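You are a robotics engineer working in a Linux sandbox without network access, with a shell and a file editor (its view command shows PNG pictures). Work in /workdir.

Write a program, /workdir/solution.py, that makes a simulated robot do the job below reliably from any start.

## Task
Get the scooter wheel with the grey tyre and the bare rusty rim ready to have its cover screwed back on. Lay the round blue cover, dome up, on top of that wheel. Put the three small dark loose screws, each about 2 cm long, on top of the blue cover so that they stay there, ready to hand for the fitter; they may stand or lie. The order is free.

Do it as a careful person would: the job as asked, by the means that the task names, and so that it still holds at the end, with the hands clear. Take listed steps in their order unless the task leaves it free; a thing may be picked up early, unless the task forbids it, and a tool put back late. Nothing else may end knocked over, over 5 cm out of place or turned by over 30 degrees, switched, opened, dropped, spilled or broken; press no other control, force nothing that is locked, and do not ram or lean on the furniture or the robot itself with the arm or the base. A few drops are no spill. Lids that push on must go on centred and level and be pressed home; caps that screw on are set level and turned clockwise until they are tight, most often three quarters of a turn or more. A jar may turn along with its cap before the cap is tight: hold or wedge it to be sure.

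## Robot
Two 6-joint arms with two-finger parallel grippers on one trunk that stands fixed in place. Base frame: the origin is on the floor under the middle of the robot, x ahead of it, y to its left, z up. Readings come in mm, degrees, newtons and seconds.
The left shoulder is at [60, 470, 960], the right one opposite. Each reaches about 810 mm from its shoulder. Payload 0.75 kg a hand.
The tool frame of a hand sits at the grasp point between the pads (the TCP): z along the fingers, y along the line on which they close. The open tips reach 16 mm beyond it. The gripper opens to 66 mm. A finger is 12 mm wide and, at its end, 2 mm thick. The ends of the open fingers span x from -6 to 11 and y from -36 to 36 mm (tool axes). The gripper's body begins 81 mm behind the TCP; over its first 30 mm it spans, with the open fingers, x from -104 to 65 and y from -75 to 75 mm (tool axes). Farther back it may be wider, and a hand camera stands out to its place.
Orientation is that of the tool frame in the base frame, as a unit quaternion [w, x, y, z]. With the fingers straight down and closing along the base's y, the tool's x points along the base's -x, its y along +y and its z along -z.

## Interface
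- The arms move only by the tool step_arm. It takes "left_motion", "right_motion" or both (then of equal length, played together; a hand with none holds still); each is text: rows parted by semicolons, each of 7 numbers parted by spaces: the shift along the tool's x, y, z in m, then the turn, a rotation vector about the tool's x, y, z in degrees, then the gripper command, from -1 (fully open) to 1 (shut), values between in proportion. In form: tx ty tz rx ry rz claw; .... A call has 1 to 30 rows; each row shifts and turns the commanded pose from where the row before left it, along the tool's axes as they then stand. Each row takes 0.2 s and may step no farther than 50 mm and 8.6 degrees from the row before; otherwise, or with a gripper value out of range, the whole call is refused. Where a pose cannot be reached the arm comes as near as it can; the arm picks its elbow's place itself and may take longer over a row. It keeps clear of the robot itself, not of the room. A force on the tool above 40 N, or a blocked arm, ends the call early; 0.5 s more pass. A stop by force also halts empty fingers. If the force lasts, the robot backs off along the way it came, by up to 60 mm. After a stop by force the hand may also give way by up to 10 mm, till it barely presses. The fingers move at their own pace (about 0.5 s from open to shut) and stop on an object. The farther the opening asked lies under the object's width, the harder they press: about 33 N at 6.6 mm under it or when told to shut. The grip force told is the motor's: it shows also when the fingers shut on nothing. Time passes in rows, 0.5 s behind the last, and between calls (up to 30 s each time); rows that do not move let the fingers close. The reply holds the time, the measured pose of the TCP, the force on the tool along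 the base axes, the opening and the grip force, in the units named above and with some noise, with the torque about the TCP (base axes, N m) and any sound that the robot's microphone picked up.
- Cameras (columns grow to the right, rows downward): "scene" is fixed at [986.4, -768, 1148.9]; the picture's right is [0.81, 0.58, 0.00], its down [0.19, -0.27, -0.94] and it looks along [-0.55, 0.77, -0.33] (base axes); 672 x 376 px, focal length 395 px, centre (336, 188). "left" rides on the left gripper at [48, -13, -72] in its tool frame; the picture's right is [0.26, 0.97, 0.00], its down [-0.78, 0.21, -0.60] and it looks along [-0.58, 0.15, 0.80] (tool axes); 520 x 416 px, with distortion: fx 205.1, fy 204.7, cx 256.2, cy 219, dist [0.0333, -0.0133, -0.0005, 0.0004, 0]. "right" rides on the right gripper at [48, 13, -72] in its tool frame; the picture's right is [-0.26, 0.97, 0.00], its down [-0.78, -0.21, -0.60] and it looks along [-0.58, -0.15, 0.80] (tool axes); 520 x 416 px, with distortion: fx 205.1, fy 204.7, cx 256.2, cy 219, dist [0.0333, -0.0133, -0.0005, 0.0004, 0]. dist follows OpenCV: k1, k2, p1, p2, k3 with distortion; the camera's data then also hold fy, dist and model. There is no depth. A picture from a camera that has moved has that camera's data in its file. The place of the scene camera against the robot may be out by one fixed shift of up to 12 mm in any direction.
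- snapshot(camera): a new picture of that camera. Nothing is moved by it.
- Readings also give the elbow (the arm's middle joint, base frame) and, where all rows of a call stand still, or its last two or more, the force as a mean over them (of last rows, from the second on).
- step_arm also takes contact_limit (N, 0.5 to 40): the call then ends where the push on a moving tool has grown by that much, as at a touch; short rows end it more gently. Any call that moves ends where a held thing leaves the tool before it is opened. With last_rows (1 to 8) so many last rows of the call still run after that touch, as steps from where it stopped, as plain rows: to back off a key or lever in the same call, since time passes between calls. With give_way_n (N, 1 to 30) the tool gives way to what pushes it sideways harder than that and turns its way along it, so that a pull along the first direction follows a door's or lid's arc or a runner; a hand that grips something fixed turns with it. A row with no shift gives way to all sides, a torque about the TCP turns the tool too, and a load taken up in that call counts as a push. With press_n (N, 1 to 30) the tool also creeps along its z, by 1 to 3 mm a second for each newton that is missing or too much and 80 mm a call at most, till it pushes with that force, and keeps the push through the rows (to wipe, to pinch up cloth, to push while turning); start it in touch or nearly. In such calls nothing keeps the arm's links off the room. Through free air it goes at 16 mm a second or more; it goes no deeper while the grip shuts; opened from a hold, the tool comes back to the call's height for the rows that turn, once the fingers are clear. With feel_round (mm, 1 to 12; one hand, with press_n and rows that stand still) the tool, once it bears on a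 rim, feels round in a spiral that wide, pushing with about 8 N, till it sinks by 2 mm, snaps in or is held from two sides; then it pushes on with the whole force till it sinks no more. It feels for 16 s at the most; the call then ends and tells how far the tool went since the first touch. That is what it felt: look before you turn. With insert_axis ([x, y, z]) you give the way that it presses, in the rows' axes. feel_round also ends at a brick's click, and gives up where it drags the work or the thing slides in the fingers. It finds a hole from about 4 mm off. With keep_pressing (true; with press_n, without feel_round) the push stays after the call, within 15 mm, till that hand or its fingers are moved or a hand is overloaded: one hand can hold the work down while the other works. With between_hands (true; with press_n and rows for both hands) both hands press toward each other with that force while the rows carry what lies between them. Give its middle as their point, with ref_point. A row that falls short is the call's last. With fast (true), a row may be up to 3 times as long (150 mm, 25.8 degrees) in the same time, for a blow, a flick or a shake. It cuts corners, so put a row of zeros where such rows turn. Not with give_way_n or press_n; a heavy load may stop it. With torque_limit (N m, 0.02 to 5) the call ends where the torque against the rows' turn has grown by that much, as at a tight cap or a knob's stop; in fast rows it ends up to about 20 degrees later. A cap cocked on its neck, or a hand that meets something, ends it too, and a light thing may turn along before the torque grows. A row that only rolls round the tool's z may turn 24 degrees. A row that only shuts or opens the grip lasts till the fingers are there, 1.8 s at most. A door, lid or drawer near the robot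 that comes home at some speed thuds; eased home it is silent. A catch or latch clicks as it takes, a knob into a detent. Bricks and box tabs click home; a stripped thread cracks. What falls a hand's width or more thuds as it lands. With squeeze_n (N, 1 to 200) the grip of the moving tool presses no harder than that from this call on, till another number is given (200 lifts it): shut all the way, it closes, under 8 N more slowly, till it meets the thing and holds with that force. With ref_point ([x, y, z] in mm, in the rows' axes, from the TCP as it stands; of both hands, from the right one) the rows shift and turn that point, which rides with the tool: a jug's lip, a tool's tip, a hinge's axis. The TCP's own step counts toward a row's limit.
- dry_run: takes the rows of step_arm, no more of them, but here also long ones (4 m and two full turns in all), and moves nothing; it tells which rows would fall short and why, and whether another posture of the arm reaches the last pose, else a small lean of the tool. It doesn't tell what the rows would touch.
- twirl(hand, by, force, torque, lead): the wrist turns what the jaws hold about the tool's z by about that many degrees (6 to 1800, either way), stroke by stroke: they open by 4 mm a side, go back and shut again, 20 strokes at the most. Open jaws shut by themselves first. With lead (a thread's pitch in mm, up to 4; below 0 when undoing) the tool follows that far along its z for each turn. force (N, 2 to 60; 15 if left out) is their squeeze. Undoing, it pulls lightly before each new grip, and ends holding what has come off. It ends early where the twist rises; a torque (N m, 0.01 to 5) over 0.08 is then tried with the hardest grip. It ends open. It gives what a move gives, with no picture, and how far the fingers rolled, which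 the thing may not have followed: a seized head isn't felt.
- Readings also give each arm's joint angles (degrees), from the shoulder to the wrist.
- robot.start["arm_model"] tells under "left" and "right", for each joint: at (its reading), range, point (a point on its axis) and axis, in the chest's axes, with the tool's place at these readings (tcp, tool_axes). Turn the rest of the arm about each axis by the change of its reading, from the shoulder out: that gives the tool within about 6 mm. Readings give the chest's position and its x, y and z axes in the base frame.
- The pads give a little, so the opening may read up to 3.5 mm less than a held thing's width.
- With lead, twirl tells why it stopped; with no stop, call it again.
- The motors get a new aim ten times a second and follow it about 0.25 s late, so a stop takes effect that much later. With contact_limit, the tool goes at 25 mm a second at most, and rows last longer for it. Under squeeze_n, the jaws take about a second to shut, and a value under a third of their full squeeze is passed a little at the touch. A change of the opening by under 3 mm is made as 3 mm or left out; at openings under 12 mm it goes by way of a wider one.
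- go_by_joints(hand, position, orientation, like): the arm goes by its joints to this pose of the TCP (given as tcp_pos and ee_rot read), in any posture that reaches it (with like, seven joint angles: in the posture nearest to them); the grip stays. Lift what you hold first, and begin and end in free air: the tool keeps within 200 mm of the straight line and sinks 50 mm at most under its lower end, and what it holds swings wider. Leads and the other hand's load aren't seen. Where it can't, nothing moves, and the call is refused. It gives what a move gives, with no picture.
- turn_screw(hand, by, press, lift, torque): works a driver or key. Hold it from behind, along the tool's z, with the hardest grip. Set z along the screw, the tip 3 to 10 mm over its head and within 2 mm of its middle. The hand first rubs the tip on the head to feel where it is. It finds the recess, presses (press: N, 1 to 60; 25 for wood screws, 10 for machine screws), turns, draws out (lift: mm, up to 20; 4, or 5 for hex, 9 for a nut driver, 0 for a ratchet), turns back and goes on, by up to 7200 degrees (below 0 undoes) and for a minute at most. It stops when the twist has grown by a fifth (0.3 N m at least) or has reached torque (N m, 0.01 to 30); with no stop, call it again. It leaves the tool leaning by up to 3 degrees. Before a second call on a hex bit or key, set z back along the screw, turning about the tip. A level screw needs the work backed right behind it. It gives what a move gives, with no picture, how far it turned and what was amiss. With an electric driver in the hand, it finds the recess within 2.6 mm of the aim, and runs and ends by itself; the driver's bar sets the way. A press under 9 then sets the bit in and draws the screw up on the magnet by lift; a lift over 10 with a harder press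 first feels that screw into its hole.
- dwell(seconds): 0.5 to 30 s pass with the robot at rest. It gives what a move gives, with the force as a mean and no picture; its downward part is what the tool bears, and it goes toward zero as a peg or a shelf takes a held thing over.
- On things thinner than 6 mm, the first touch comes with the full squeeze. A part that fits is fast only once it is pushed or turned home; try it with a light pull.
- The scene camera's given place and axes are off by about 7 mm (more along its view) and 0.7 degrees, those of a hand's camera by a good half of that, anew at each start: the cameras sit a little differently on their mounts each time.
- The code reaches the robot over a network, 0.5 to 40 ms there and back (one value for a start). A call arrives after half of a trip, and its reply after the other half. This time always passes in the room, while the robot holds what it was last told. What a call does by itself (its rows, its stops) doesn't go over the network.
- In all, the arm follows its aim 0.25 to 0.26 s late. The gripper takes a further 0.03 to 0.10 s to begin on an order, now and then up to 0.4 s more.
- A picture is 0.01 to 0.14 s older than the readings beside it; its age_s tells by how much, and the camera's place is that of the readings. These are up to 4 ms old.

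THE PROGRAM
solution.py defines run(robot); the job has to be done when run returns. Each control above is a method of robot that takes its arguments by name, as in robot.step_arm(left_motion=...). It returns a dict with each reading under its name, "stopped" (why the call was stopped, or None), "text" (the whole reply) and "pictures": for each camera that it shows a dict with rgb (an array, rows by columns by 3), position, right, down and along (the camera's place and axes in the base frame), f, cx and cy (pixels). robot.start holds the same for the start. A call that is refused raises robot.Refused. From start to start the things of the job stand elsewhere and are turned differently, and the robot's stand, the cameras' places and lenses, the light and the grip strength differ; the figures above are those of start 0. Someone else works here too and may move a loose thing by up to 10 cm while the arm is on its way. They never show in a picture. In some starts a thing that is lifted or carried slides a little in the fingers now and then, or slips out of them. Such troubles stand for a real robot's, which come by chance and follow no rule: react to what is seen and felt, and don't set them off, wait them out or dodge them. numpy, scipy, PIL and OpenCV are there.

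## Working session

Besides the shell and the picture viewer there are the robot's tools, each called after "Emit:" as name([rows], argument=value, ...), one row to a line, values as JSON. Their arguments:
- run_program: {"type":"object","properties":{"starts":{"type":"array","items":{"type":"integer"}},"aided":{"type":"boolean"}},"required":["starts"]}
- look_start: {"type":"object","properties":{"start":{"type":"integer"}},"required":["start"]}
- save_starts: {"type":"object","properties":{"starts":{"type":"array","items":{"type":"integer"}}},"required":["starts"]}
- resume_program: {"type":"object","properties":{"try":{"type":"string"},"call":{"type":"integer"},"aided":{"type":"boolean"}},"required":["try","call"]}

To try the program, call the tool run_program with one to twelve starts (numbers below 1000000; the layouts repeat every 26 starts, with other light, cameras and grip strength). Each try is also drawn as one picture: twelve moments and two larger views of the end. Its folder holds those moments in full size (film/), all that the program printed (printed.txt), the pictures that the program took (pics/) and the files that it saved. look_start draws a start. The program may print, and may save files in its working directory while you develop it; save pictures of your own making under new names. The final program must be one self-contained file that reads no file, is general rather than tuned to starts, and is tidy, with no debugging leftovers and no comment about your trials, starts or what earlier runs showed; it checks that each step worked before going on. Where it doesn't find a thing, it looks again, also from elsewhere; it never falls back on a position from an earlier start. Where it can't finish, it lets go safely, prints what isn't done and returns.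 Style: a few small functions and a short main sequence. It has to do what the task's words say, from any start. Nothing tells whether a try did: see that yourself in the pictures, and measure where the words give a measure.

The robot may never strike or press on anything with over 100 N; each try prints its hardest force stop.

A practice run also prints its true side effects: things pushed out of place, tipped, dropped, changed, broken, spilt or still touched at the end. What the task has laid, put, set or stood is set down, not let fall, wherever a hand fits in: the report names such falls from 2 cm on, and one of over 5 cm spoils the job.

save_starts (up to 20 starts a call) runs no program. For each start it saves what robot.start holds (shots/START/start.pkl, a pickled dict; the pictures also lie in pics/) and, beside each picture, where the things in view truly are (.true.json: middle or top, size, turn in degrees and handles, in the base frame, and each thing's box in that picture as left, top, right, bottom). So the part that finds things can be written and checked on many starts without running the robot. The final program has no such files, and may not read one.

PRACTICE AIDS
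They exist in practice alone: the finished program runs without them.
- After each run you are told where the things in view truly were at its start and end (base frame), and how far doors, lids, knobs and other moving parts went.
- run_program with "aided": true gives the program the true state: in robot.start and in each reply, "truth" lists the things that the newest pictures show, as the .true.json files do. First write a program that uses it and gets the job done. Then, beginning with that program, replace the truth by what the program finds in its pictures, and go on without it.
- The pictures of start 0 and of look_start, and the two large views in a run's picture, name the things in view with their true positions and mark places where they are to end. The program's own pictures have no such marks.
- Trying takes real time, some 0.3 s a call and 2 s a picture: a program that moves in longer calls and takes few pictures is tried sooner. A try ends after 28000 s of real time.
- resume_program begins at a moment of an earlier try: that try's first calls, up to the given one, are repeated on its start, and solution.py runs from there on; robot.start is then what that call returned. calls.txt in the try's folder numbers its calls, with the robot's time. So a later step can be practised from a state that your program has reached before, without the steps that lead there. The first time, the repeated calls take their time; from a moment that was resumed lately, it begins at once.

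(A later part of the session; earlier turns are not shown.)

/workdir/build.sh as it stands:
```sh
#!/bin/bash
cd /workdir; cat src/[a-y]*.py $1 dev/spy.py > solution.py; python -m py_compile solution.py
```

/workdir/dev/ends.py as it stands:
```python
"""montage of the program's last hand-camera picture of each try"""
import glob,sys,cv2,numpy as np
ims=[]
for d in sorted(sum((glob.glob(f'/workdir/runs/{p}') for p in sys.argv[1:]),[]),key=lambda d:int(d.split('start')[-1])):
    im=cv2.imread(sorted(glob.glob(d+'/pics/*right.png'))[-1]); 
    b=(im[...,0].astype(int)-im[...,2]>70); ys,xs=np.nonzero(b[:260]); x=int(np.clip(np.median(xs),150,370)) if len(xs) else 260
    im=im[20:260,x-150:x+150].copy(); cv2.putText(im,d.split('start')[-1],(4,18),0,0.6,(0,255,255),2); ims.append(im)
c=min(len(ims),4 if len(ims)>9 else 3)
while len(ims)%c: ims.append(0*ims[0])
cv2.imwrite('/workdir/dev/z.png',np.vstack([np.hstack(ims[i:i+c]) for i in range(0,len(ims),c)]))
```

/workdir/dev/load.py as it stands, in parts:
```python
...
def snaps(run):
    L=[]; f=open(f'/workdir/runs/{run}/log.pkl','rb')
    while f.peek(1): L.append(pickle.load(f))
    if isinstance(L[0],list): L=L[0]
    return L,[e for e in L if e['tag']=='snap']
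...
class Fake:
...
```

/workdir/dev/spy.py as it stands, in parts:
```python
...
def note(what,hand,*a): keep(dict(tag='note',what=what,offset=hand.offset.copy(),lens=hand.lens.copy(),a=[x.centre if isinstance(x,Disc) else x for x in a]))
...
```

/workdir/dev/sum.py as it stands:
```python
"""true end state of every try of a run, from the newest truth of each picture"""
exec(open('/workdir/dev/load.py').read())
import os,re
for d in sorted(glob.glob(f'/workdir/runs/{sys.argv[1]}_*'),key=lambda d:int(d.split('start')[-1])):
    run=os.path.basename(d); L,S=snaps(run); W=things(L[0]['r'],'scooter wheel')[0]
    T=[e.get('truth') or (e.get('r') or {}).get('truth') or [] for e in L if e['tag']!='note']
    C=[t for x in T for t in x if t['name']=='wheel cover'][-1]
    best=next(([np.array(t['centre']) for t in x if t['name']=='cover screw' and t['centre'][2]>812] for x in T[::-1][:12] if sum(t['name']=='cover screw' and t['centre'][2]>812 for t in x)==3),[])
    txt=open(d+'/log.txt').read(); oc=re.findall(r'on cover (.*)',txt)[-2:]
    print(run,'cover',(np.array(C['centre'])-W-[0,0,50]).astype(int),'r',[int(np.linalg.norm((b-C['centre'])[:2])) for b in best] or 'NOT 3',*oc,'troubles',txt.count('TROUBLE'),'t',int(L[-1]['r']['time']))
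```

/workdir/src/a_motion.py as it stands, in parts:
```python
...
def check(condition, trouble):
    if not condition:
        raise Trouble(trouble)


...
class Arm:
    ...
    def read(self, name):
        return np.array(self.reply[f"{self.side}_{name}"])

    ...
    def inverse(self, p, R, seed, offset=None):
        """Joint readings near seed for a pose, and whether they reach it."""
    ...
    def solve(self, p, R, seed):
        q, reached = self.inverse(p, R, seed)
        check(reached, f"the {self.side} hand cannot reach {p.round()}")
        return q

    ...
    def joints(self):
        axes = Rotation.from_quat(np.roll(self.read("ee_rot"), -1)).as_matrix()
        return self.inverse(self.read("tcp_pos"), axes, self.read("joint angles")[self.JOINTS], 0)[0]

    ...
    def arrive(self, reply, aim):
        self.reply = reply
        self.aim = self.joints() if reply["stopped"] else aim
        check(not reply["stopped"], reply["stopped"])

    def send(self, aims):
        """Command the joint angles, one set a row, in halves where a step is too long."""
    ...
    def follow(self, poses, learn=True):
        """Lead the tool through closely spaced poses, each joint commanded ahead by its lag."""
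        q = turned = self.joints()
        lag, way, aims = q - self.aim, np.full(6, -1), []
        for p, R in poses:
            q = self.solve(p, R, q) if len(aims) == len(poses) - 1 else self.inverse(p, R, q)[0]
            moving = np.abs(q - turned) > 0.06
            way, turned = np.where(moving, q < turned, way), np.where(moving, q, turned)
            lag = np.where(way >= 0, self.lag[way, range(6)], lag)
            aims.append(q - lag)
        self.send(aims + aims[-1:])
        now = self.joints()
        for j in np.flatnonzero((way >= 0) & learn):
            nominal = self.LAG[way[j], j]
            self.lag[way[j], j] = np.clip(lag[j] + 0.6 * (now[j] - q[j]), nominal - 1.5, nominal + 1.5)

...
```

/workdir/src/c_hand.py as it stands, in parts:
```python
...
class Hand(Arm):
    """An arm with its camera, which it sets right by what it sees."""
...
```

Emit:
run_program(starts=[2,7,11,16], aided=true)

```text
start 2: the program ran to its end; ended at 826 s after 471 calls; force stops 0; side effects: none; picture: runs/035_start2/film.png
truly, at the start (base frame, mm): wheel cover middle [500.0, 240.0, 901.0], turned -90.0 degrees; scooter wheel middle [470.0, -70.0, 767.0], turned -90.0 degrees; cover screw middle [420.0, -310.0, 730.0], turned -108.0 degrees; cover screw middle [345.0, -319.0, 730.0], turned -91.0 degrees; cover screw middle [466.0, -419.0, 730.0], turned 93.0 degrees; spark plug middle [641.0, 551.0, 926.0], turned -90.0 degrees; old engine middle [686.0, 744.0, 852.0], turned -90.0 degrees; hammer middle [786.0, -177.0, 861.0], turned -93.0 degrees; brake drum middle [712.0, -391.0, 738.0], turned -90.0 degrees
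truly, at the end (base frame, mm): wheel cover middle [468.0, -67.0, 817.0], turned -79.0 degrees; scooter wheel middle [470.0, -70.0, 767.0], turned -90.0 degrees; cover screw middle [487.0, -31.0, 830.0], turned -32.0 degrees; cover screw middle [350.0, -307.0, 725.0], turned -61.0 degrees; cover screw middle [453.0, -410.0, 725.0], turned -1.0 degrees; spark plug middle [641.0, 551.0, 926.0], turned -90.0 degrees; clutch cover middle [456.0, -667.0, 740.0], turned -90.0 degrees; grease tin middle [500.0, 240.0, 809.0], turned -90.0 degrees; brake drum middle [712.0, -391.0, 738.0], turned -90.0 degrees
truly, parts that move: wheel axle turns from 0 (shut) to 360 (open) degrees: 0 at the start, 0 to 0 on the way, 0 at the end
TROUBLE top | top | top | tuck the right hand cannot reach [ 324. -341.  761 | r222/217 rel13 L0.32 GOT 10.4 n1 | tuck the right hand cannot reach [ 325. -340.  761 | tuck the right hand cannot reach [ 325. -341.  761 | tuck the right hand cannot reach [ 325. -341.  761 | tuck the right hand cannot reach [ 324. -341.  761 | tuck the right hand cannot reach [ 325. -341.  761 | tuck the right hand cannot reach [ 325. -340.  761 | tuck the right hand cannot reach [ 324. -341.  761 | tuck the right hand cannot reach [ 325. -341.  761

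start 7: the program ran to its end; ended at 904 s after 525 calls; force stops 0; side effects: none; picture: runs/035_start7/film.png
truly, at the start (base frame, mm): wheel cover middle [550.0, 340.0, 901.0], turned -90.0 degrees; scooter wheel middle [520.0, 30.0, 767.0], turned -90.0 degrees; cover screw middle [516.0, -233.0, 730.0], turned 141.0 degrees; cover screw middle [442.0, -210.0, 730.0], turned -170.0 degrees; cover screw middle [592.0, -287.0, 730.0], turned 142.0 degrees; spark plug middle [691.0, 651.0, 926.0], turned -90.0 degrees; old engine middle [736.0, 844.0, 852.0], turned -90.0 degrees
truly, at the end (base frame, mm): wheel cover middle [517.0, 32.0, 817.0], turned -69.0 degrees; scooter wheel middle [520.0, 30.0, 767.0], turned -90.0 degrees; cover screw middle [539.0, 69.0, 830.0], turned -15.0 degrees; cover screw middle [569.0, 67.0, 827.0], turned 119.0 degrees; cover screw middle [517.0, 76.0, 829.0], turned 167.0 degrees; screwdriver middle [774.0, 165.0, 865.0], turned 6.0 degrees; hammer middle [836.0, -77.0, 861.0], turned -93.0 degrees; grease tin middle [550.0, 340.0, 809.0], turned -90.0 degrees; spark plug middle [691.0, 651.0, 926.0], turned -90.0 degrees; brake drum middle [762.0, -291.0, 738.0], turned -90.0 degrees
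truly, parts that move: wheel axle turns from 0 (shut) to 360 (open) degrees: 0 at the start, 0 to 0 on the way, 0 at the end
TROUBLE top | top | top the screw is not where it was seen | tuck | r257/253 rel50 L0.61 GOT 10.2 n1 | r364/360 rel65 L0.46 GOT 10.6 n2 | r211/204 rel15 L0.36 the fingers have no firm hold on the screw | r208/202 rel15 L0.34 GOT 4.0 n3

start 11: the program ran to its end; ended at 647 s after 462 calls; force stops 3, the hardest at 40 N; side effects: none; picture: runs/035_start11/film.png
truly, at the start (base frame, mm): wheel cover middle [550.0, 290.0, 901.0], turned -90.0 degrees; scooter wheel middle [520.0, -20.0, 767.0], turned -90.0 degrees; cover screw middle [469.0, -259.0, 730.0], turned 74.0 degrees; cover screw middle [403.0, -296.0, 730.0], turned -55.0 degrees; cover screw middle [542.0, -338.0, 730.0], turned 113.0 degrees; spark plug middle [691.0, 601.0, 926.0], turned -90.0 degrees; old engine middle [736.0, 794.0, 852.0], turned -90.0 degrees
truly, at the end (base frame, mm): wheel cover middle [523.0, 1.0, 819.0], turned -79.0 degrees; scooter wheel middle [520.0, -20.0, 767.0], turned -90.0 degrees; cover screw middle [476.0, -235.0, 730.0], turned 77.0 degrees; cover screw middle [415.0, -291.0, 725.0], turned -17.0 degrees; cover screw middle [540.0, -325.0, 725.0], turned -158.0 degrees; screwdriver middle [774.0, 115.0, 865.0], turned 6.0 degrees; hammer middle [836.0, -127.0, 861.0], turned -93.0 degrees; grease tin middle [550.0, 290.0, 809.0], turned -90.0 degrees; spark plug middle [691.0, 601.0, 926.0], turned -90.0 degrees
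truly, parts that move: wheel axle turns from 0 (shut) to 360 (open) degrees: 0 at the start, 0 to 0 on the way, 0 at the end
pproached as far as the arm can: row 3 (row 3: the arm is stretc']
TROUBLE !! 451 None ['right hand out of reach, approached as far as the arm can: row 1 (row 1: the arm is stretc']
TROUBLE !! 453 None ['right hand out of reach, approached as far as the arm can: row 4 (row 4: the arm is stretc']
TROUBLE !! 455 None ['right hand out of reach, approached as far as the arm can: row 1 (row 1: the arm is stretc']
TROUBLE !! 458 None ['right hand out of reach, approached as far as the arm can: row 2 (row 2: the arm is stretc']
TROUBLE !! 460 None ['right hand out of reach, approached as far as the arm can: row 1 (row 1: the arm is stretc']
TROUBLE !! 463 None ['right hand out of reach, approached as far as the arm can: row 1 (row 1: the arm is stretc']
TROUBLE !! 465 None ['right hand out of reach, approached as far as the arm can: row 1 (row 1: the arm is stretc']
TROUBLE !! 467 None ['right hand out of reach, approached as far as the arm can: row 1 (row 1: the arm is stretc']
TROUBLE !! 469 None ['right hand out of reach, approached as far as the arm can: row 1 (row 1: the arm is stretc']
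TROUBLE !! 474 None ['right hand out of reach, approached as far as the arm can: row 1 (row 1: the arm is stretc']
TROUBLE !! 476 None ['right hand out of reach, approached as far as the arm can: row 1 (row 1: the arm is stretc']
TROUBLE !! 478 None ['right hand out of reach, approached as far as the arm can: row 1 (row 1: the arm is stretc']
TROUBLE !! 480 None ['right hand out of reach, approached as far as the arm can: row 1 (row 1: the arm is stretc']
TROUBLE !! 482 None ['right hand out of reach, approached as far as the arm can: row 1 (row 1: the arm is stretc']
TROUBLE !! 484 None ['right hand out of reach, approached as far as the arm can: row 1 (row 1: the arm is stretc']
TROUBLE !! 486 None ['right hand out of reach, approached as far as the arm can: row 1 (row 1: the arm is stretc']
TROUBLE !! 488 None ['right hand out of reach, approached as far as the arm can: row 1 (row 1: the arm is stretc']
TROUBLE !! 490 None ['right hand out of reach, approached as far as the arm can: row 1 (row 1: the arm is stretc']
TROUBLE top | top | top | tuck the right hand cannot reach [ 371. -321.  781 | tuck the screw is not where it was seen the right hand cannot reach [ 457. -268.  773 stopped in row 4 (right hand): the force on t | tuck the right hand cannot reach [ 371. -321.  781 the right hand cannot reach [ 423. -256.  773 the right hand cannot reach [ 423. -256.  773 | none

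start 16: the program ran to its end; ended at 448 s after 350 calls; force stops 0; side effects: none; picture: runs/035_start16/film.png
truly, at the start (base frame, mm): wheel cover middle [600.0, 340.0, 901.0], turned -90.0 degrees; scooter wheel middle [570.0, 30.0, 767.0], turned -90.0 degrees; cover screw middle [588.0, -221.0, 730.0], turned 31.0 degrees; cover screw middle [523.0, -232.0, 730.0], turned -103.0 degrees; cover screw middle [683.0, -255.0, 730.0], turned 145.0 degrees; spark plug middle [741.0, 651.0, 926.0], turned -90.0 degrees
truly, at the end (base frame, mm): wheel cover middle [569.0, 33.0, 817.0], turned -65.0 degrees; scooter wheel middle [570.0, 30.0, 767.0], turned -90.0 degrees; cover screw middle [585.0, -209.0, 725.0], turned 14.0 degrees; cover screw middle [448.0, -183.0, 725.0], turned -133.0 degrees; cover screw middle [683.0, -255.0, 730.0], turned 145.0 degrees; brake drum middle [812.0, -291.0, 738.0], turned -90.0 degrees; crankcase half middle [801.0, -485.0, 759.0], turned -90.0 degrees; hammer middle [886.0, -77.0, 861.0], turned -93.0 degrees; gear shaft middle [975.0, -324.0, 742.0], turned -90.0 degrees; grease tin middle [600.0, 340.0, 809.0], turned -90.0 degrees; screwdriver middle [824.0, 165.0, 865.0], turned 6.0 degrees; spark plug middle [741.0, 651.0, 926.0], turned -90.0 degrees; wheel axle middle [1073.0, -78.0, 931.0], turned to 0.0 degrees (shut 0.0, open 360.0)
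truly, parts that move: wheel axle turns from 0 (shut) to 360 (open) degrees: 0 at the start, 0 to 0 on the way, 0 at the end
TROUBLE top | top the screw is not where it was seen | top the right hand cannot reach [ 686. -247.  885 | top the right hand cannot reach [ 686. -247.  885 | top the right hand cannot reach [ 686. -247.  885 | top the right hand cannot reach [ 686. -247.  885 | top the right hand cannot reach [ 688. -247.  885 | top the right hand cannot reach [ 686. -247.  885 | top the right hand cannot reach [ 686. -247.  885 | top the right hand cannot reach [ 686. -247.  885 | top the right hand cannot reach [ 686. -247.  885 | top the right hand cannot reach [ 686. -247.  885 | top the right hand cannot reach [ 686. -247.  885
```

```bash
cd /workdir; sed -n '/laid/,$p' runs/035_start11/log.txt | cut -c1-220 | grep -v 'loose\|hover' | head -50; cat dev/t47.py; echo; sed -n '/story tuck/,$p' runs/035_start7/log.txt | cut -c1-200
```

```text
[63] laid [ 0.8  2.7 -3.7] 0.69 0.82 | [517, -18, 817] tilt 0 yaw -72.0
[220] story tuck the right hand cannot reach [ 371. -321.  781
[222] TROUBLE !! 222 None ["right hand out of reach, approached as far as the arm can: row 2 (row 2: the arm can't tak"]
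[223] TROUBLE !! 223 None ['right hand out of reach, approached as far as the arm can: row 6 (row 6: joint 6 at its en']
[225] TROUBLE !! 225 None ['right hand out of reach, approached as far as the arm can: row 2 (row 2: joint 6 at its en']
[228] TROUBLE !! 228 None ['right hand out of reach, approached as far as the arm can: row 8 (row 8: joint 6 at its en']
[230] TROUBLE !! 230 None ['right hand out of reach, approached as far as the arm can: row 1 (row 1: joint 6 at its en']
[233] TROUBLE !! 233 None ['right hand out of reach, approached as far as the arm can: row 7 (row 7: joint 6 at its en']
[235] TROUBLE !! 235 None ['right hand out of reach, approached as far as the arm can: row 1 (row 1: joint 6 at its en']
[238] TROUBLE !! 238 None ['right hand out of reach, approached as far as the arm can: row 8 (row 8: the arm would mee']
[240] TROUBLE !! 240 None ['right hand out of reach, approached as far as the arm can: row 1 (row 1: the arm would mee']
[245] TROUBLE !! 245 None ['right hand out of reach, approached as far as the arm can: row 11 (row 11: joint 1 at its ']
[246] TROUBLE !! 246 None ['right hand out of reach, approached as far as the arm can: row 4 (row 4: joint 1 at its en']
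[247] TROUBLE !! 247 None ['right hand out of reach, approached as far as the arm can: row 2 (row 2: joint 1 at its en']
[250] story tuck the screw is not where it was seen
[252] TROUBLE !! 252 None ['right hand out of reach, approached as far as the arm can: row 3 (row 3: joint 1 at its en']
[253] TROUBLE !! 253 None ['right hand out of reach, approached as far as the arm can: row 1 (row 1: joint 1 at its en']
[255] TROUBLE !! 255 None ['right hand out of reach, approached as far as the arm can: row 6 (row 6: joint 1 at its en']
[258] TROUBLE !! 258 None ['right hand out of reach, approached as far as the arm can: row 10 (row 10: joint 1 at its ']
[261] TROUBLE !! 261 None ['right hand out of reach, approached as far as the arm can: row 3 (row 3: the arm is stretc']
[265] TROUBLE !! 265 None ['right hand out of reach, approached as far as the arm can: row 6 (row 6: joint 5 at its en']
[267] TROUBLE !! 267 None ['right hand out of reach, approached as far as the arm can: row 1 (row 1: joint 5 at its en']
[270] TROUBLE !! 270 None ['right hand out of reach, approached as far as the arm can: row 3 (row 3: the arm is stretc']
[272] TROUBLE !! 272 None ['right hand out of reach, approached as far as the arm can: row 1 (row 1: the arm is stretc']
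[275] TROUBLE !! 275 None ['right hand out of reach, approached as far as the arm can: row 2 (row 2: the arm is stretc']
[280] TROUBLE !! 280 None ['right hand out of reach, approached as far as the arm can: row 1 (row 1: the arm is stretc']
[282] TROUBLE !! 282 None ['right hand out of reach, approached as far as the arm can: row 1 (row 1: the arm is stretc']
[285] TROUBLE !! 285 None ['right hand out of reach, approached as far as the arm can: row 1 (row 1: the arm is stretc']
[289] TROUBLE !! 289 None ['right hand out of reach, approached as far as the arm can: row 16 (row 16: joint 2 at its ']
[290] story tuck the screw is not where it was seen the right hand cannot reach [ 457. -268.  773
[292] TROUBLE !! 292 None ['right hand out of reach, approached as far as the arm can: row 1 (row 1: joint 2 at its en']
[293] TROUBLE !! 293 None ['right hand out of reach, approached as far as the arm can: row 1 (row 1: joint 2 at its en']
[296] TROUBLE !! 296 None ['right hand out of reach, approached as far as the arm can: row 2 (row 2: joint 2 at its en']
[298] TROUBLE !! 298 None ['right hand out of reach, approached as far as the arm can: row 1 (row 1: joint 2 at its en']
[299] TROUBLE !! 299 stopped in row 4 (right hand): the force on the tool passed its limit  []
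[301] TROUBLE !! 301 stopped in row 3 (right hand): the force on the tool passed its limit  []
[302] TROUBLE !! 302 stopped in row 3 (right hand): the force on the tool passed its limit  []
[304] story tuck the screw is not where it was seen the right hand cannot reach [ 457. -268.  773 stopped in row 4 (right hand): the force on t
[330] story tuck the right hand cannot reach [ 371. -321.  781
[332] TROUBLE !! 332 None ["right hand out of reach, approached as far as the arm can: row 2 (row 2: the arm can't tak"]
[333] TROUBLE !! 333 None ['right hand out of reach, approached as far as the arm can: row 6 (row 6: joint 6 at its en']
[335] TROUBLE !! 335 None ['right hand out of reach, approached as far as the arm can: row 2 (row 2: joint 6 at its en']
[338] TROUBLE !! 338 None ['right hand out of reach, approached as far as the arm can: row 7 (row 7: joint 6 at its en']
[340] TROUBLE !! 340 None ['right hand out of reach, approached as far as the arm can: row 1 (row 1: joint 6 at its en']
[343] TROUBLE !! 343 None ['right hand out of reach, approached as far as the arm can: row 7 (row 7: joint 6 at its en']
[345] TROUBLE !! 345 None ['right hand out of reach, approached as far as the arm can: row 1 (row 1: joint 6 at its en']
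[348] TROUBLE !! 348 None ['right hand out of reach, approached as far as the arm can: row 8 (row 8: the arm would mee']
[350] TROUBLE !! 350 None ['right hand out of reach, approached as far as the arm can: row 1 (row 1: the arm would mee']
[356] TROUBLE !! 356 None ['right hand out of reach, approached as far as the arm can: row 11 (row 11: joint 1 at its ']
[357] TROUBLE !! 357 None ['right hand out of reach, approached as far as the arm can: row 9 (row 9: joint 1 at its en']
exec(open('dev/load.py').read())
L,S=snaps(sys.argv[1])
for i in range(int(sys.argv[2]),int(sys.argv[3])):
    e=L[i]
    if e['tag'] in('snap','note','start'): continue
    r=e['r']; print(i,r['time'],np.array(r['right_tcp_pos']),np.array(r['right_joint angles'])[[0,1,3,4,5,6]],np.array(r['right_contact_force']).round())
```

```bash
cd /workdir; python dev/t47.py 035_start11 212 236; python - <<'EOF'
exec(open('/workdir/dev/load.py').read())
L,S=snaps('035_start11'); H=Hand(Fake(L),'right'); print(H.limits.T)
for i in (220,221,222,224):
    e=L[i]; print(i,e['tag'],len(e['kw']['right_motion'].split(';'))); print(e['r']['text'][:520].split('\n')[0:3])
    if i in (221,222): print(np.array([[float(v) for v in r.split()] for r in e['kw']['right_motion'].split(';')])*[1000,1000,1000,1,1,1,1])
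EOF
sed -n '/story/,$p' runs/035_start7/log.txt | cut -c1-200 | tail -42
```

```text
212 263.4 [ 647.8 -322.3  867.2] [14.6 45.9 57.  -1.6 60.6  4.5] [-2. -1. -9.]
214 287.5 [ 433.1 -279.5  904.2] [  24.1    1.5  134.7  111.5    6.6 -116.1] [14.  5. -5.]
215 290.0 [ 343.4 -339.4  838. ] [  20.2    1.9  159.2  165.2   28.5 -174.3] [  4.   4.  10.]
217 291.6 [ 343.  -339.6  837.7] [  20.2    1.9  159.2  165.2   28.5 -174.3] [  2.   4.  10.]
218 294.4 [ 313.5 -355.9  878.2] [  18.   -17.   164.4  149.    17.1 -158.6] [12.  0. -5.]
219 295.3 [ 316.4 -352.7  902. ] [  17.5  -23.4  162.1  123.9   12.1 -133.2] [ 1. -3. -7.]
221 296.4 [ 315.6 -348.1  902. ] [ 20.8 -23.7 158.9  79.4   6.9 -84.6] [-2. -5. -2.]
222 298.3 [ 320.3 -338.   889.5] [   0.     2.3  166.6  130.9   60.8 -175.2] [  5.   5.  10.]
224 299.3 [ 311.4 -334.4  879.7] [  -0.9    3.1  166.1  125.6   59.2 -175.2] [-8.  2.  5.]
225 302.2 [ 332.1 -321.5  883.2] [ 23.9 -12.8 150.1  44.3  10.4 -51.1] [-3. -0. -5.]
227 304.4 [ 304.2 -331.6  876.7] [   1.4   -0.6  166.3  124.3   53.3 -174.9] [ 3.  3.  9.]
229 305.2 [ 298.9 -330.   873.2] [   1.1   -0.3  166.3  121.9   53.1 -175.2] [-3.  2.  7.]
230 307.8 [ 337.1 -315.2  904.9] [ 22.1 -15.5 148.3  47.9  15.3 -60.2] [-1.  0. -8.]
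232 309.8 [ 261.6 -336.   886.3] [ -11.    -3.6  170.   103.    60.8 -174.8] [  4.   3.  10.]
234 310.6 [ 255.5 -334.8  882.3] [ -11.6   -2.7  169.9  100.6   60.9 -175.5] [-8.  5.  6.]
235 313.7 [ 362.9 -290.1  957.4] [ 25.5 -15.1 133.5  18.6  29.7 -25.8] [-11.  -6.  -5.]
[[-174.5 -103.5    2.5 -174.5 -104.5 -174.5]
 [ 174.5   69.5  177.5  174.5  125.5  174.5]]
[335] on cover [  9 161 104]
[335] on cover [213 190]
[335] story r364/360 rel65 L0.46 GOT 10.6 n2
[355] loose []
[355] loose []
[373] loose []
[373] loose [(35, 6, 5)]
[393] loose [(35, 6, 5)]
[393] loose [(35, 6, 5)]
[413] loose [(35, 6, 5)]
[413] loose [(35, 6, 5)]
[413]  grasp 85 44 -5.76 -90 hold 10
[416]   hover 95 0.57 -90 | [483, -178, 725] tilt 79 yaw 142.0
[418]   hover 45 0.67 -95 | [483, -178, 725] tilt 79 yaw 142.0
[426]   bench 0.55 | [483, -178, 725] tilt 79 yaw 142.0
[427]   align 0.57 [-5.2  2.6  4.5] [0. 0. 0.] | [483, -178, 725] tilt 79 yaw 142.0
[432]   align 0.53 [-0.2  2.5  0.4] [1.1 0.2 0. ] | [483, -178, 725] tilt 79 yaw 142.0
[433]   grip 0.0 0 | [485, -175, 725] tilt 79 yaw 147.0
[436] story r211/204 rel15 L0.36 the fingers have no firm hold on the screw
[456] loose []
[456] loose []
[474] loose []
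[474] loose [(33, 6, 4), (18, 6, 102), (18, 6, 107)]
[494] loose [(33, 6, 4), (18, 6, 102), (18, 6, 107)]
[494] loose [(33, 6, 4), (18, 6, 102), (18, 6, 107)]
[514] loose [(33, 6, 4), (18, 6, 102), (18, 6, 107)]
[514] loose [(33, 6, 4), (18, 6, 102), (18, 6, 107)]
[514]  grasp 85 44 -7.35 -90 hold 10
[517]   hover 95 0.53 -95 | [485, -175, 725] tilt 79 yaw 145.0
[519]   hover 45 0.59 -88 | [485, -175, 725] tilt 79 yaw 145.0
[527]   bench 0.17 | [485, -175, 725] tilt 79 yaw 145.0
[528]   align 0.38 [-6.8  1.1  5.8] [0. 0. 0.] | [485, -175, 725] tilt 79 yaw 145.0
[532]   align 0.38 [0.3 0.2 0.1] [0.1 0.1 0. ] | [485, -175, 725] tilt 79 yaw 145.0
[533]   grip 4.0 7 | [487, -176, 725] tilt 80 yaw 151.0
[544]   down [-0.4  1.2  1.6] 4.0 [555.7  54.1 838.4] 37 48 [-19.   25.   25.6] | [569, 66, 827] tilt 89 yaw 125.0
[547]   left | [569, 67, 827] tilt 87 yaw 119.0
[554] on cover [160 260 163]
[554] on cover [196 267 202]
[554] on cover [160 260 163]
[554] on cover [196 267 202]
[554] TROUBLE top | top | top the screw is not where it was seen | tuck | r257/253 rel50 L0.61 GOT 10.2 n1 | r364/360 rel65 L0.46 GOT 10.6 n2 | r211/204 rel15 L0.36 the fingers have no firm hold on th
[554] MB 205 cpu 208.95Traceback (most recent call last):
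  File "<stdin>", line 4, in <module>
KeyError: 'kw'
```

```bash
cd /workdir; grep -l "out of reach, app" runs/0*/log.txt | tr '\n' ' '; echo; for f in $(grep -l "out of reach, app" runs/0*/log.txt | grep -v 035); do echo $f; grep -c "out of reach, app" $f; grep -m2 "out of reach, app" $f | cut -c1-200; done; python - <<'EOF'
exec(open('/workdir/dev/load.py').read())
L,S=snaps('035_start11')
print(L[221]['r']['text'][:700]); print(L[221]['r'].keys())
EOF
```

```text
runs/017_start13/log.txt runs/035_start11/log.txt 
runs/017_start13/log.txt
2
[489] TROUBLE !! 755.8 None ["right hand out of reach, approached as far as the arm can: row 12 (row 12: the arm can't t"]
[503] TROUBLE !! 779.8 None ['right hand out of reach, approached as far as the arm can: row 2 (row 2: joint 6 at its en']
time: 296.4
left_tcp_pos: [361.6, 480.4, 1091.4]
left_ee_rot: [0.018, 0.002, 1.0, 0.024]
left_contact_force: [0.7, 0.3, -0.1]
left_moment: [0.01, 0.03, -0.02]
left_finger_gap: 65.7
left_grip_force: 0.1
left_joint angles: [-0.1, -12.1, 0.0, 97.4, -2.8, 92.6, -0.6]
left_elbow: [55.1, 469.9, 1266.0]
right_tcp_pos: [315.6, -348.1, 902.0]
right_ee_rot: [0.359, -0.23, 0.898, 0.104]
right_contact_force: [-1.7, -4.6, -2.1]
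right_moment: [0.3, 0.18, 0.27]
right_finger_gap: 65.5
right_grip_force: 0.0
right_joint angles: [20.8, -23.7, 0.0, 158.9, 79.4, 6.9, -84.6]
right_elbow: [-2.0, -493.0, 1258.9]
right hand out of reach, approached as far as the arm can: row 2 (row 2: the arm can't take that pose fr
dict_keys(['stopped', 'text', 'time', 'left_tcp_pos', 'left_ee_rot', 'left_contact_force', 'left_moment', 'left_finger_gap', 'left_grip_force', 'left_joint angles', 'left_elbow', 'right_tcp_pos', 'right_ee_rot', 'right_contact_force', 'right_moment', 'right_finger_gap', 'right_grip_force', 'right_joint angles', 'right_elbow', 'right hand out of reach, approached as far as the arm can', "right joints allow a turn about the tool's z of", 'chest position', 'chest axes', 'truth', 'pictures'])
```

```bash
cd /workdir; python - <<'EOF'
p='src/a_motion.py'; s=open(p).read()
s=s.replace('''        self.reply = reply
        self.aim = self.joints() if reply["stopped"] else aim
        check(not reply["stopped"], reply["stopped"])
''','''        self.reply = reply
        trouble = reply["stopped"] or "hand out of reach" in reply["text"] and f"the {self.side} hand fell short"
        self.aim = self.joints() if trouble else aim
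        check(not trouble, trouble)
''')
s=s.replace('''            q = self.solve(p, R, q) if len(aims) == len(poses) - 1 else self.inverse(p, R, q)[0]
''','''            before, q = q, self.solve(p, R, q) if len(aims) == len(poses) - 1 else self.inverse(p, R, q)[0]
            note("step", self, np.abs(q - before).max(), q) if np.abs(q - before).max() > 14 else 0
            check(np.abs(q - before).max() < 35, f"the {self.side} wrist would have to flip over")
''')
open(p,'w').write(s)
EOF
./build.sh
```

```text
(no output)
```

Emit:
run_program(starts=[200,201,202,203,204,205,206,207,208], aided=true)

```text
start 200: the program ran to its end; ended at 339 s after 250 calls; force stops 0; side effects: none; picture: runs/036_start200/film.png
truly, at the start (base frame, mm): wheel cover middle [600.0, 240.0, 901.0], turned -90.0 degrees; scooter wheel middle [570.0, -70.0, 767.0], turned -90.0 degrees; cover screw middle [565.0, -330.0, 730.0], turned 38.0 degrees; cover screw middle [433.0, -308.0, 730.0], turned 94.0 degrees; cover screw middle [634.0, -354.0, 730.0], turned -106.0 degrees; old engine middle [786.0, 744.0, 852.0], turned -90.0 degrees; spark plug middle [741.0, 551.0, 926.0], turned -90.0 degrees
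truly, at the end (base frame, mm): wheel cover middle [569.0, -67.0, 817.0], turned -71.0 degrees; scooter wheel middle [570.0, -70.0, 767.0], turned -90.0 degrees; cover screw middle [541.0, -100.0, 829.0], turned 129.0 degrees; cover screw middle [538.0, -81.0, 829.0], turned -47.0 degrees; cover screw middle [540.0, -49.0, 831.0], turned -101.0 degrees; spark plug middle [741.0, 551.0, 926.0], turned -90.0 degrees; grease tin middle [600.0, 240.0, 809.0], turned -90.0 degrees; clutch cover middle [556.0, -667.0, 740.0], turned -90.0 degrees
truly, parts that move: wheel axle turns from 0 (shut) to 360 (open) degrees: 0 at the start, 0 to 0 on the way, 0 at the end

start 201: the program ran to its end; ended at 390 s after 274 calls; force stops 0; side effects: none; picture: runs/036_start201/film.png
truly, at the start (base frame, mm): wheel cover middle [500.0, 340.0, 901.0], turned -90.0 degrees; scooter wheel middle [470.0, 30.0, 767.0], turned -90.0 degrees; cover screw middle [490.0, -214.0, 730.0], turned -19.0 degrees; cover screw middle [397.0, -211.0, 730.0], turned -26.0 degrees; cover screw middle [514.0, -267.0, 730.0], turned 137.0 degrees; spark plug middle [641.0, 651.0, 926.0], turned -90.0 degrees; old engine middle [686.0, 844.0, 852.0], turned -90.0 degrees
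truly, at the end (base frame, mm): wheel cover middle [470.0, 30.0, 820.0], turned -69.0 degrees; scooter wheel middle [470.0, 30.0, 767.0], turned -90.0 degrees; grease tin middle [500.0, 340.0, 809.0], turned -90.0 degrees; spark plug middle [641.0, 651.0, 926.0], turned -90.0 degrees; clutch cover middle [456.0, -567.0, 740.0], turned -90.0 degrees; clutch bell middle [459.0, -686.0, 740.0], turned -90.0 degrees
truly, parts that move: wheel axle turns from 0 (shut) to 360 (open) degrees: 0 at the start, 0 to 0 on the way, 0 at the end
TROUBLE !! 114 None ['heard: snap']
TROUBLE the screw is not where it was seen

start 202: the program ran to its end; ended at 451 s after 298 calls; force stops 0; side effects: none; picture: runs/036_start202/film.png
truly, at the start (base frame, mm): wheel cover middle [550.0, 290.0, 901.0], turned -90.0 degrees; scooter wheel middle [520.0, -20.0, 767.0], turned -90.0 degrees; cover screw middle [507.0, -259.0, 730.0], turned -145.0 degrees; cover screw middle [464.0, -262.0, 730.0], turned -2.0 degrees; cover screw middle [601.0, -334.0, 730.0], turned -113.0 degrees; spark plug middle [691.0, 601.0, 926.0], turned -90.0 degrees; old engine middle [736.0, 794.0, 852.0], turned -90.0 degrees
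truly, at the end (base frame, mm): wheel cover middle [519.0, -16.0, 817.0], turned -73.0 degrees; scooter wheel middle [520.0, -20.0, 767.0], turned -90.0 degrees; cover screw middle [492.0, -26.0, 830.0], turned -74.0 degrees; grease tin middle [550.0, 290.0, 809.0], turned -90.0 degrees; spark plug middle [691.0, 601.0, 926.0], turned -90.0 degrees; clutch cover middle [506.0, -617.0, 740.0], turned -90.0 degrees
truly, parts that move: wheel axle turns from 0 (shut) to 360 (open) degrees: 0 at the start, 0 to 0 on the way, 0 at the end
TROUBLE the screw is not where it was seen

start 203: the program ran to its end; ended at 330 s after 244 calls; force stops 0; side effects: none; picture: runs/036_start203/film.png
truly, at the start (base frame, mm): wheel cover middle [600.0, 340.0, 901.0], turned -90.0 degrees; scooter wheel middle [570.0, 30.0, 767.0], turned -90.0 degrees; cover screw middle [563.0, -231.0, 730.0], turned -37.0 degrees; cover screw middle [511.0, -227.0, 730.0], turned -37.0 degrees; cover screw middle [651.0, -282.0, 730.0], turned -7.0 degrees; old engine middle [786.0, 844.0, 852.0], turned -90.0 degrees; spark plug middle [741.0, 651.0, 926.0], turned -90.0 degrees
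truly, at the end (base frame, mm): wheel cover middle [568.0, 32.0, 817.0], turned -64.0 degrees; scooter wheel middle [570.0, 30.0, 767.0], turned -90.0 degrees; cover screw middle [535.0, 12.0, 829.0], turned -58.0 degrees; cover screw middle [523.0, 35.0, 829.0], turned -65.0 degrees; grease tin middle [600.0, 340.0, 809.0], turned -90.0 degrees; clutch cover middle [556.0, -567.0, 740.0], turned -90.0 degrees
truly, parts that move: wheel axle turns from 0 (shut) to 360 (open) degrees: 0 at the start, 0 to 0 on the way, 0 at the end

start 204: the program ran to its end; ended at 329 s after 245 calls; force stops 0; side effects: none; picture: runs/036_start204/film.png
truly, at the start (base frame, mm): wheel cover middle [600.0, 240.0, 901.0], turned -90.0 degrees; scooter wheel middle [570.0, -70.0, 767.0], turned -90.0 degrees; cover screw middle [522.0, -318.0, 730.0], turned -171.0 degrees; cover screw middle [435.0, -333.0, 730.0], turned 64.0 degrees; cover screw middle [577.0, -388.0, 730.0], turned -79.0 degrees; old engine middle [786.0, 744.0, 852.0], turned -90.0 degrees; spark plug middle [741.0, 551.0, 926.0], turned -90.0 degrees
truly, at the end (base frame, mm): wheel cover middle [567.0, -68.0, 817.0], turned -71.0 degrees; scooter wheel middle [570.0, -70.0, 767.0], turned -90.0 degrees; cover screw middle [536.0, -81.0, 829.0], turned 98.0 degrees; cover screw middle [541.0, -103.0, 829.0], turned -35.0 degrees; spark plug middle [741.0, 551.0, 926.0], turned -90.0 degrees; grease tin middle [600.0, 240.0, 809.0], turned -90.0 degrees; clutch cover middle [556.0, -667.0, 740.0], turned -90.0 degrees
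truly, parts that move: wheel axle turns from 0 (shut) to 360 (open) degrees: 0 at the start, 0 to 0 on the way, 0 at the end

start 205: the program ran to its end; ended at 340 s after 249 calls; force stops 0; side effects: none; picture: runs/036_start205/film.png
truly, at the start (base frame, mm): wheel cover middle [600.0, 340.0, 901.0], turned -90.0 degrees; scooter wheel middle [570.0, 30.0, 767.0], turned -90.0 degrees; cover screw middle [608.0, -248.0, 730.0], turned -64.0 degrees; cover screw middle [513.0, -227.0, 730.0], turned -121.0 degrees; cover screw middle [688.0, -279.0, 730.0], turned 149.0 degrees; spark plug middle [741.0, 651.0, 926.0], turned -90.0 degrees; old engine middle [786.0, 844.0, 852.0], turned -90.0 degrees
truly, at the end (base frame, mm): wheel cover middle [569.0, 33.0, 817.0], turned -66.0 degrees; scooter wheel middle [570.0, 30.0, 767.0], turned -90.0 degrees; cover screw middle [529.0, 37.0, 830.0], turned -80.0 degrees; cover screw middle [538.0, 11.0, 829.0], turned 139.0 degrees; cover screw middle [562.0, -14.0, 829.0], turned 166.0 degrees; grease tin middle [600.0, 340.0, 809.0], turned -90.0 degrees; clutch cover middle [556.0, -567.0, 740.0], turned -90.0 degrees
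truly, parts that move: wheel axle turns from 0 (shut) to 360 (open) degrees: 0 at the start, 0 to 0 on the way, 0 at the end

start 206: the program ran to its end; ended at 337 s after 252 calls; force stops 0; side effects: none; picture: runs/036_start206/film.png
truly, at the start (base frame, mm): wheel cover middle [550.0, 240.0, 901.0], turned -90.0 degrees; scooter wheel middle [520.0, -70.0, 767.0], turned -90.0 degrees; cover screw middle [542.0, -319.0, 730.0], turned -53.0 degrees; cover screw middle [459.0, -328.0, 730.0], turned -24.0 degrees; cover screw middle [624.0, -376.0, 730.0], turned -138.0 degrees; old engine middle [736.0, 744.0, 852.0], turned -90.0 degrees; spark plug middle [691.0, 551.0, 926.0], turned -90.0 degrees
truly, at the end (base frame, mm): wheel cover middle [519.0, -67.0, 817.0], turned -74.0 degrees; scooter wheel middle [520.0, -70.0, 767.0], turned -90.0 degrees; cover screw middle [500.0, -109.0, 829.0], turned -32.0 degrees; cover screw middle [491.0, -84.0, 830.0], turned -63.0 degrees; spark plug middle [691.0, 551.0, 926.0], turned -90.0 degrees; grease tin middle [550.0, 240.0, 809.0], turned -90.0 degrees; clutch cover middle [506.0, -667.0, 740.0], turned -90.0 degrees
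truly, parts that move: wheel axle turns from 0 (shut) to 360 (open) degrees: 0 at the start, 0 to 0 on the way, 0 at the end

start 207: the program ran to its end; ended at 468 s after 314 calls; force stops 0; side effects: none; picture: runs/036_start207/film.png
truly, at the start (base frame, mm): wheel cover middle [600.0, 290.0, 901.0], turned -90.0 degrees; scooter wheel middle [570.0, -20.0, 767.0], turned -90.0 degrees; cover screw middle [526.0, -267.0, 730.0], turned -53.0 degrees; cover screw middle [480.0, -270.0, 730.0], turned -90.0 degrees; cover screw middle [562.0, -393.0, 730.0], turned 8.0 degrees; old engine middle [786.0, 794.0, 852.0], turned -90.0 degrees; spark plug middle [741.0, 601.0, 926.0], turned -90.0 degrees
truly, at the end (base frame, mm): wheel cover middle [570.0, -14.0, 817.0], turned -70.0 degrees; scooter wheel middle [570.0, -20.0, 767.0], turned -90.0 degrees; cover screw middle [549.0, -54.0, 829.0], turned -32.0 degrees; cover screw middle [539.0, -32.0, 829.0], turned -84.0 degrees; cover screw middle [529.0, -14.0, 829.0], turned 73.0 degrees; grease tin middle [600.0, 290.0, 809.0], turned -90.0 degrees; clutch cover middle [556.0, -617.0, 740.0], turned -90.0 degrees; spark plug middle [741.0, 601.0, 926.0], turned -90.0 degrees
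truly, parts that move: wheel axle turns from 0 (shut) to 360 (open) degrees: 0 at the start, 0 to 0 on the way, 0 at the end
TROUBLE the screw is not where it was seen

start 208: the program ran to its end; ended at 386 s after 273 calls; force stops 0; side effects: none; picture: runs/036_start208/film.png
truly, at the start (base frame, mm): wheel cover middle [600.0, 240.0, 901.0], turned -90.0 degrees; scooter wheel middle [570.0, -70.0, 767.0], turned -90.0 degrees; cover screw middle [518.0, -319.0, 730.0], turned 62.0 degrees; cover screw middle [485.0, -344.0, 730.0], turned 30.0 degrees; cover screw middle [678.0, -394.0, 730.0], turned -140.0 degrees; old engine middle [786.0, 744.0, 852.0], turned -90.0 degrees; spark plug middle [741.0, 551.0, 926.0], turned -90.0 degrees
truly, at the end (base frame, mm): wheel cover middle [572.0, -66.0, 817.0], turned -73.0 degrees; scooter wheel middle [570.0, -70.0, 767.0], turned -90.0 degrees; cover screw middle [590.0, -31.0, 830.0], turned 102.0 degrees; cover screw middle [541.0, -77.0, 830.0], turned -64.0 degrees; cover screw middle [544.0, -96.0, 829.0], turned -42.0 degrees; spark plug middle [741.0, 551.0, 926.0], turned -90.0 degrees; grease tin middle [600.0, 240.0, 809.0], turned -90.0 degrees; clutch cover middle [556.0, -667.0, 740.0], turned -90.0 degrees
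truly, parts that move: wheel axle turns from 0 (shut) to 360 (open) degrees: 0 at the start, 0 to 0 on the way, 0 at the end
TROUBLE the screw is not where it was seen
```

```bash
cd /workdir; python dev/sum.py 036; python - <<'EOF'
exec(open('/workdir/dev/load.py').read())
import os
for d in sorted(glob.glob('/workdir/runs/036_*')):
    L,S=snaps(os.path.basename(d)); print(d[-3:],[(i,round(float(e['a'][0])),int(e['a'][1][4])) for i,e in enumerate(L) if e['tag']=='note' and e['what']=='step'])
EOF
sed -n '/laid/,$p' runs/036_start201/log.txt | cut -c1-150 | head -30; python dev/ends.py '036_*'
```

```text
036_start200 cover [-1  3  0] r [43, 34, 34] [204 136 218] [205 210 208] troubles 0 t 338
036_start201 cover [ 0  0  3] r [44, 31, 39] [186 169 183  15] [226 229 251] troubles 2 t 390
036_start202 cover [-1  4  0] r [36, 40, 28] [152 141  24  83] [185 188 178] troubles 1 t 451
036_start203 cover [-2  2  0] r [38, 43, 45] [203 136 157] [182 220 235] troubles 0 t 329
036_start204 cover [-3  2  0] r [45, 33, 43] [224 143  12 199] [213 222 136] troubles 0 t 329
036_start205 cover [-1  3  0] r [40, 38, 47] [232 159 187] [178 233 245] troubles 0 t 339
036_start206 cover [-1  3  0] r [46, 32, 29] [135  78 153] [133 165 117] troubles 0 t 337
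036_start207 cover [ 0  6  0] r [45, 35, 41] [186 128 149] [181 205 175] troubles 1 t 467
036_start208 cover [ 2  4  0] r [39, 32, 41] [182 130 206] [218 212 143] troubles 1 t 386
200 []
201 []
202 []
203 []
204 []
205 []
206 []
207 []
208 []
[57] laid [ 1.8  2.4 -3.3] 0.38 0.88 | [468, 31, 817] tilt 0 yaw -69.0
[83] loose [(70, 17, 14), (65, 17, 13), (58, 17, 15)]
[83]  grasp 46 16 14.1 S hold 2
[86]   hover 95 0.84 S | [490, -214, 730] tilt 0 yaw -19.0
[88]   hover 45 0.85 S | [397, -211, 730] tilt 0 yaw -26.0
[96]   bench -0.82 | [397, -211, 730] tilt 0 yaw -26.0
[97]   align 0.64 [-2.  -0.5 -7.7] [0. 0. 0.] | [397, -211, 730] tilt 0 yaw -26.0
[103]   align 0.74 [2.  0.8 0.2] [1.1 0.6 0. ] | [397, -211, 730] tilt 0 yaw -26.0
[104]   grip 10.6 0 | [398, -212, 730] tilt 0 yaw -28.0
[114] TROUBLE !! 114 None ['heard: snap']
[115]   down [-0.7  1.8 -0.3] 10.4 [451.5   6.9 847.2] 29 48 [-62.7  25.2  82.7] | [448, 18, 838] tilt 39 yaw -53.0
[118]   left | [442, 15, 833] tilt 85 yaw -66.0
[125] on cover [167  12]
[125] on cover [229]
[145] loose [(65, 17, 13), (56, 17, 14)]
[145]  grasp 33 16 15.13 S hold 2
[148]   hover 95 0.83 S | [514, -267, 730] tilt 0 yaw 137.0
[150]   hover 45 0.78 S | [514, -267, 730] tilt 0 yaw 137.0
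[159]   bench -2.23 | [514, -267, 730] tilt 0 yaw 137.0
[160]   align 0.49 [-2.8 -0.2 -7.4] [0. 0. 0.] | [514, -267, 730] tilt 0 yaw 137.0
[166]   align 0.37 [-1.1  0.  -0.3] [-0.4  0.1  0. ] | [514, -267, 730] tilt 0 yaw 137.0
[167]   grip 10.6 0 | [514, -266, 730] tilt 0 yaw 137.0
[179]   down [2.5 2.7 2.1] 10.4 [467.4 -19.6 844. ] 69 48 [ 71.7  24.7 -87.6] | [459, 0, 839] tilt 33 yaw 174.0
[182]   left | [449, -3, 832] tilt 85 yaw -51.0
[189] on cover [208 176]
[189] on cover [236 230]
[209] loose [(60, 17, 14)]
[209]  grasp 79 16 15.13 S hold 2
[212]   hover 95 0.73 S | [490, -214, 730] tilt 0 yaw -19.0
[214]   hover 45 0.03 S | [426, -291, 725] tilt 79 yaw -36.0
```

View /workdir/dev/z.png

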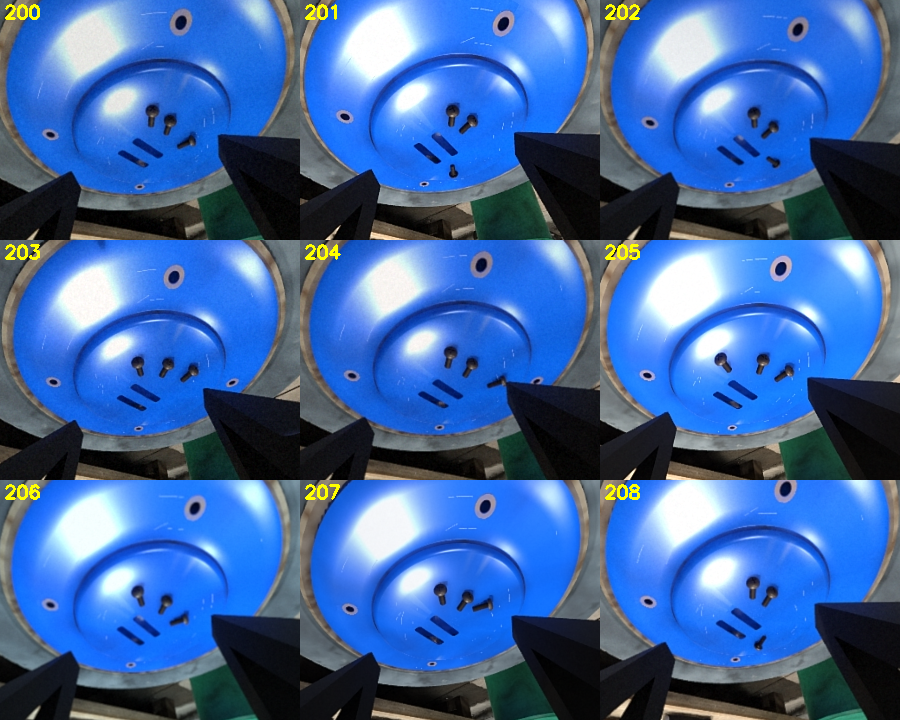

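```bash
cd /workdir; grep -l "heard: snap" runs/0*/log.txt | tr '\n' ' '; echo; grep -h "heard" runs/0*/log.txt | sed 's/.*heard/heard/' | sort | uniq -c; python - <<'EOF'
exec(open('/workdir/dev/load.py').read())
import os
n=0
for d in sorted(glob.glob('/workdir/runs/0*')):
    run=os.path.basename(d)
    try: L,S=snaps(run)
    except Exception: continue
    for i,e in enumerate(L):
        r=e.get('r') or {}
        if e['tag'] not in('snap','note') and 'snap' in r.get('text',''):
            def cov(j): return [(t['centre'],t['tilt'],t['yaw']) for t in (L[j].get('truth') or (L[j].get('r') or {}).get('truth') or []) if t['name']=='wheel cover']
            print(run,i,[l for l in r['text'].split('\n') if 'snap' in l],cov(i-1),cov(i),r['left_contact_force'],r['right_contact_force'],np.round(r['right_tcp_pos']))
L,S=snaps('036_start201'); print([t for t in L[0]['r']['truth'] if t['name'] in('wheel cover','scooter wheel')])
EOF
ls runs/036_start201 runs/036_start201/film
```

```text
runs/018_start33/log.txt runs/021_start27/log.txt runs/024_start106/log.txt runs/036_start201/log.txt 
      4 heard: snap']
018_start33 139 ['heard: snap'] [([519.0, 32.0, 817.0], 0, -70.0)] [([520.0, 30.0, 820.0], 0, -70.0)] [0.4, 0.0, -0.5] [2.0, 4.2, 7.7] [ 499.    6.  858.]
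021_start27 113 ['heard: snap'] [([569.0, -18.0, 817.0], 0, -70.0)] [([570.0, -20.0, 820.0], 0, -70.0)] [1.4, 0.4, -0.3] [-5.3, -3.9, 7.3] [537. -36. 848.]
024_start106 271 ['heard: snap'] [([468.0, -68.0, 817.0], 0, -79.0)] [([469.0, -68.0, 817.0], 0, -78.0)] [0.0, 0.6, -0.4] [10.5, 12.5, 10.7] [ 442. -100.  840.]
036_start201 113 ['heard: snap'] [([468.0, 31.0, 817.0], 0, -69.0)] [([470.0, 30.0, 820.0], 0, -69.0)] [2.4, 0.2, 0.7] [-3.2, -4.9, 8.9] [ 453.    1.  852.]
[{'name': 'wheel cover', 'centre': [500.0, 340.0, 901.0], 'size': [267.0, 267.0, 20.0], 'yaw': -90.0, 'tilt': 0, 'foot_top_z': [891.0, 911.0]}, {'name': 'scooter wheel', 'centre': [470.0, 30.0, 767.0], 'size': [434.0, 434.0, 94.0], 'yaw': -90.0, 'tilt': 0, 'foot_top_z': [720.0, 814.0]}]
runs/036_start201:
calls.txt
film
film.png
log.pkl
log.txt
pics
printed.txt
solution.py

runs/036_start201/film:
00_0s.png
01_8s.png
02_28s.png
03_51s.png
04_74s.png
05_97s.png
06_124s.png
07_157s.png
08_196s.png
09_242s.png
10_302s.png
11_390s.png
```

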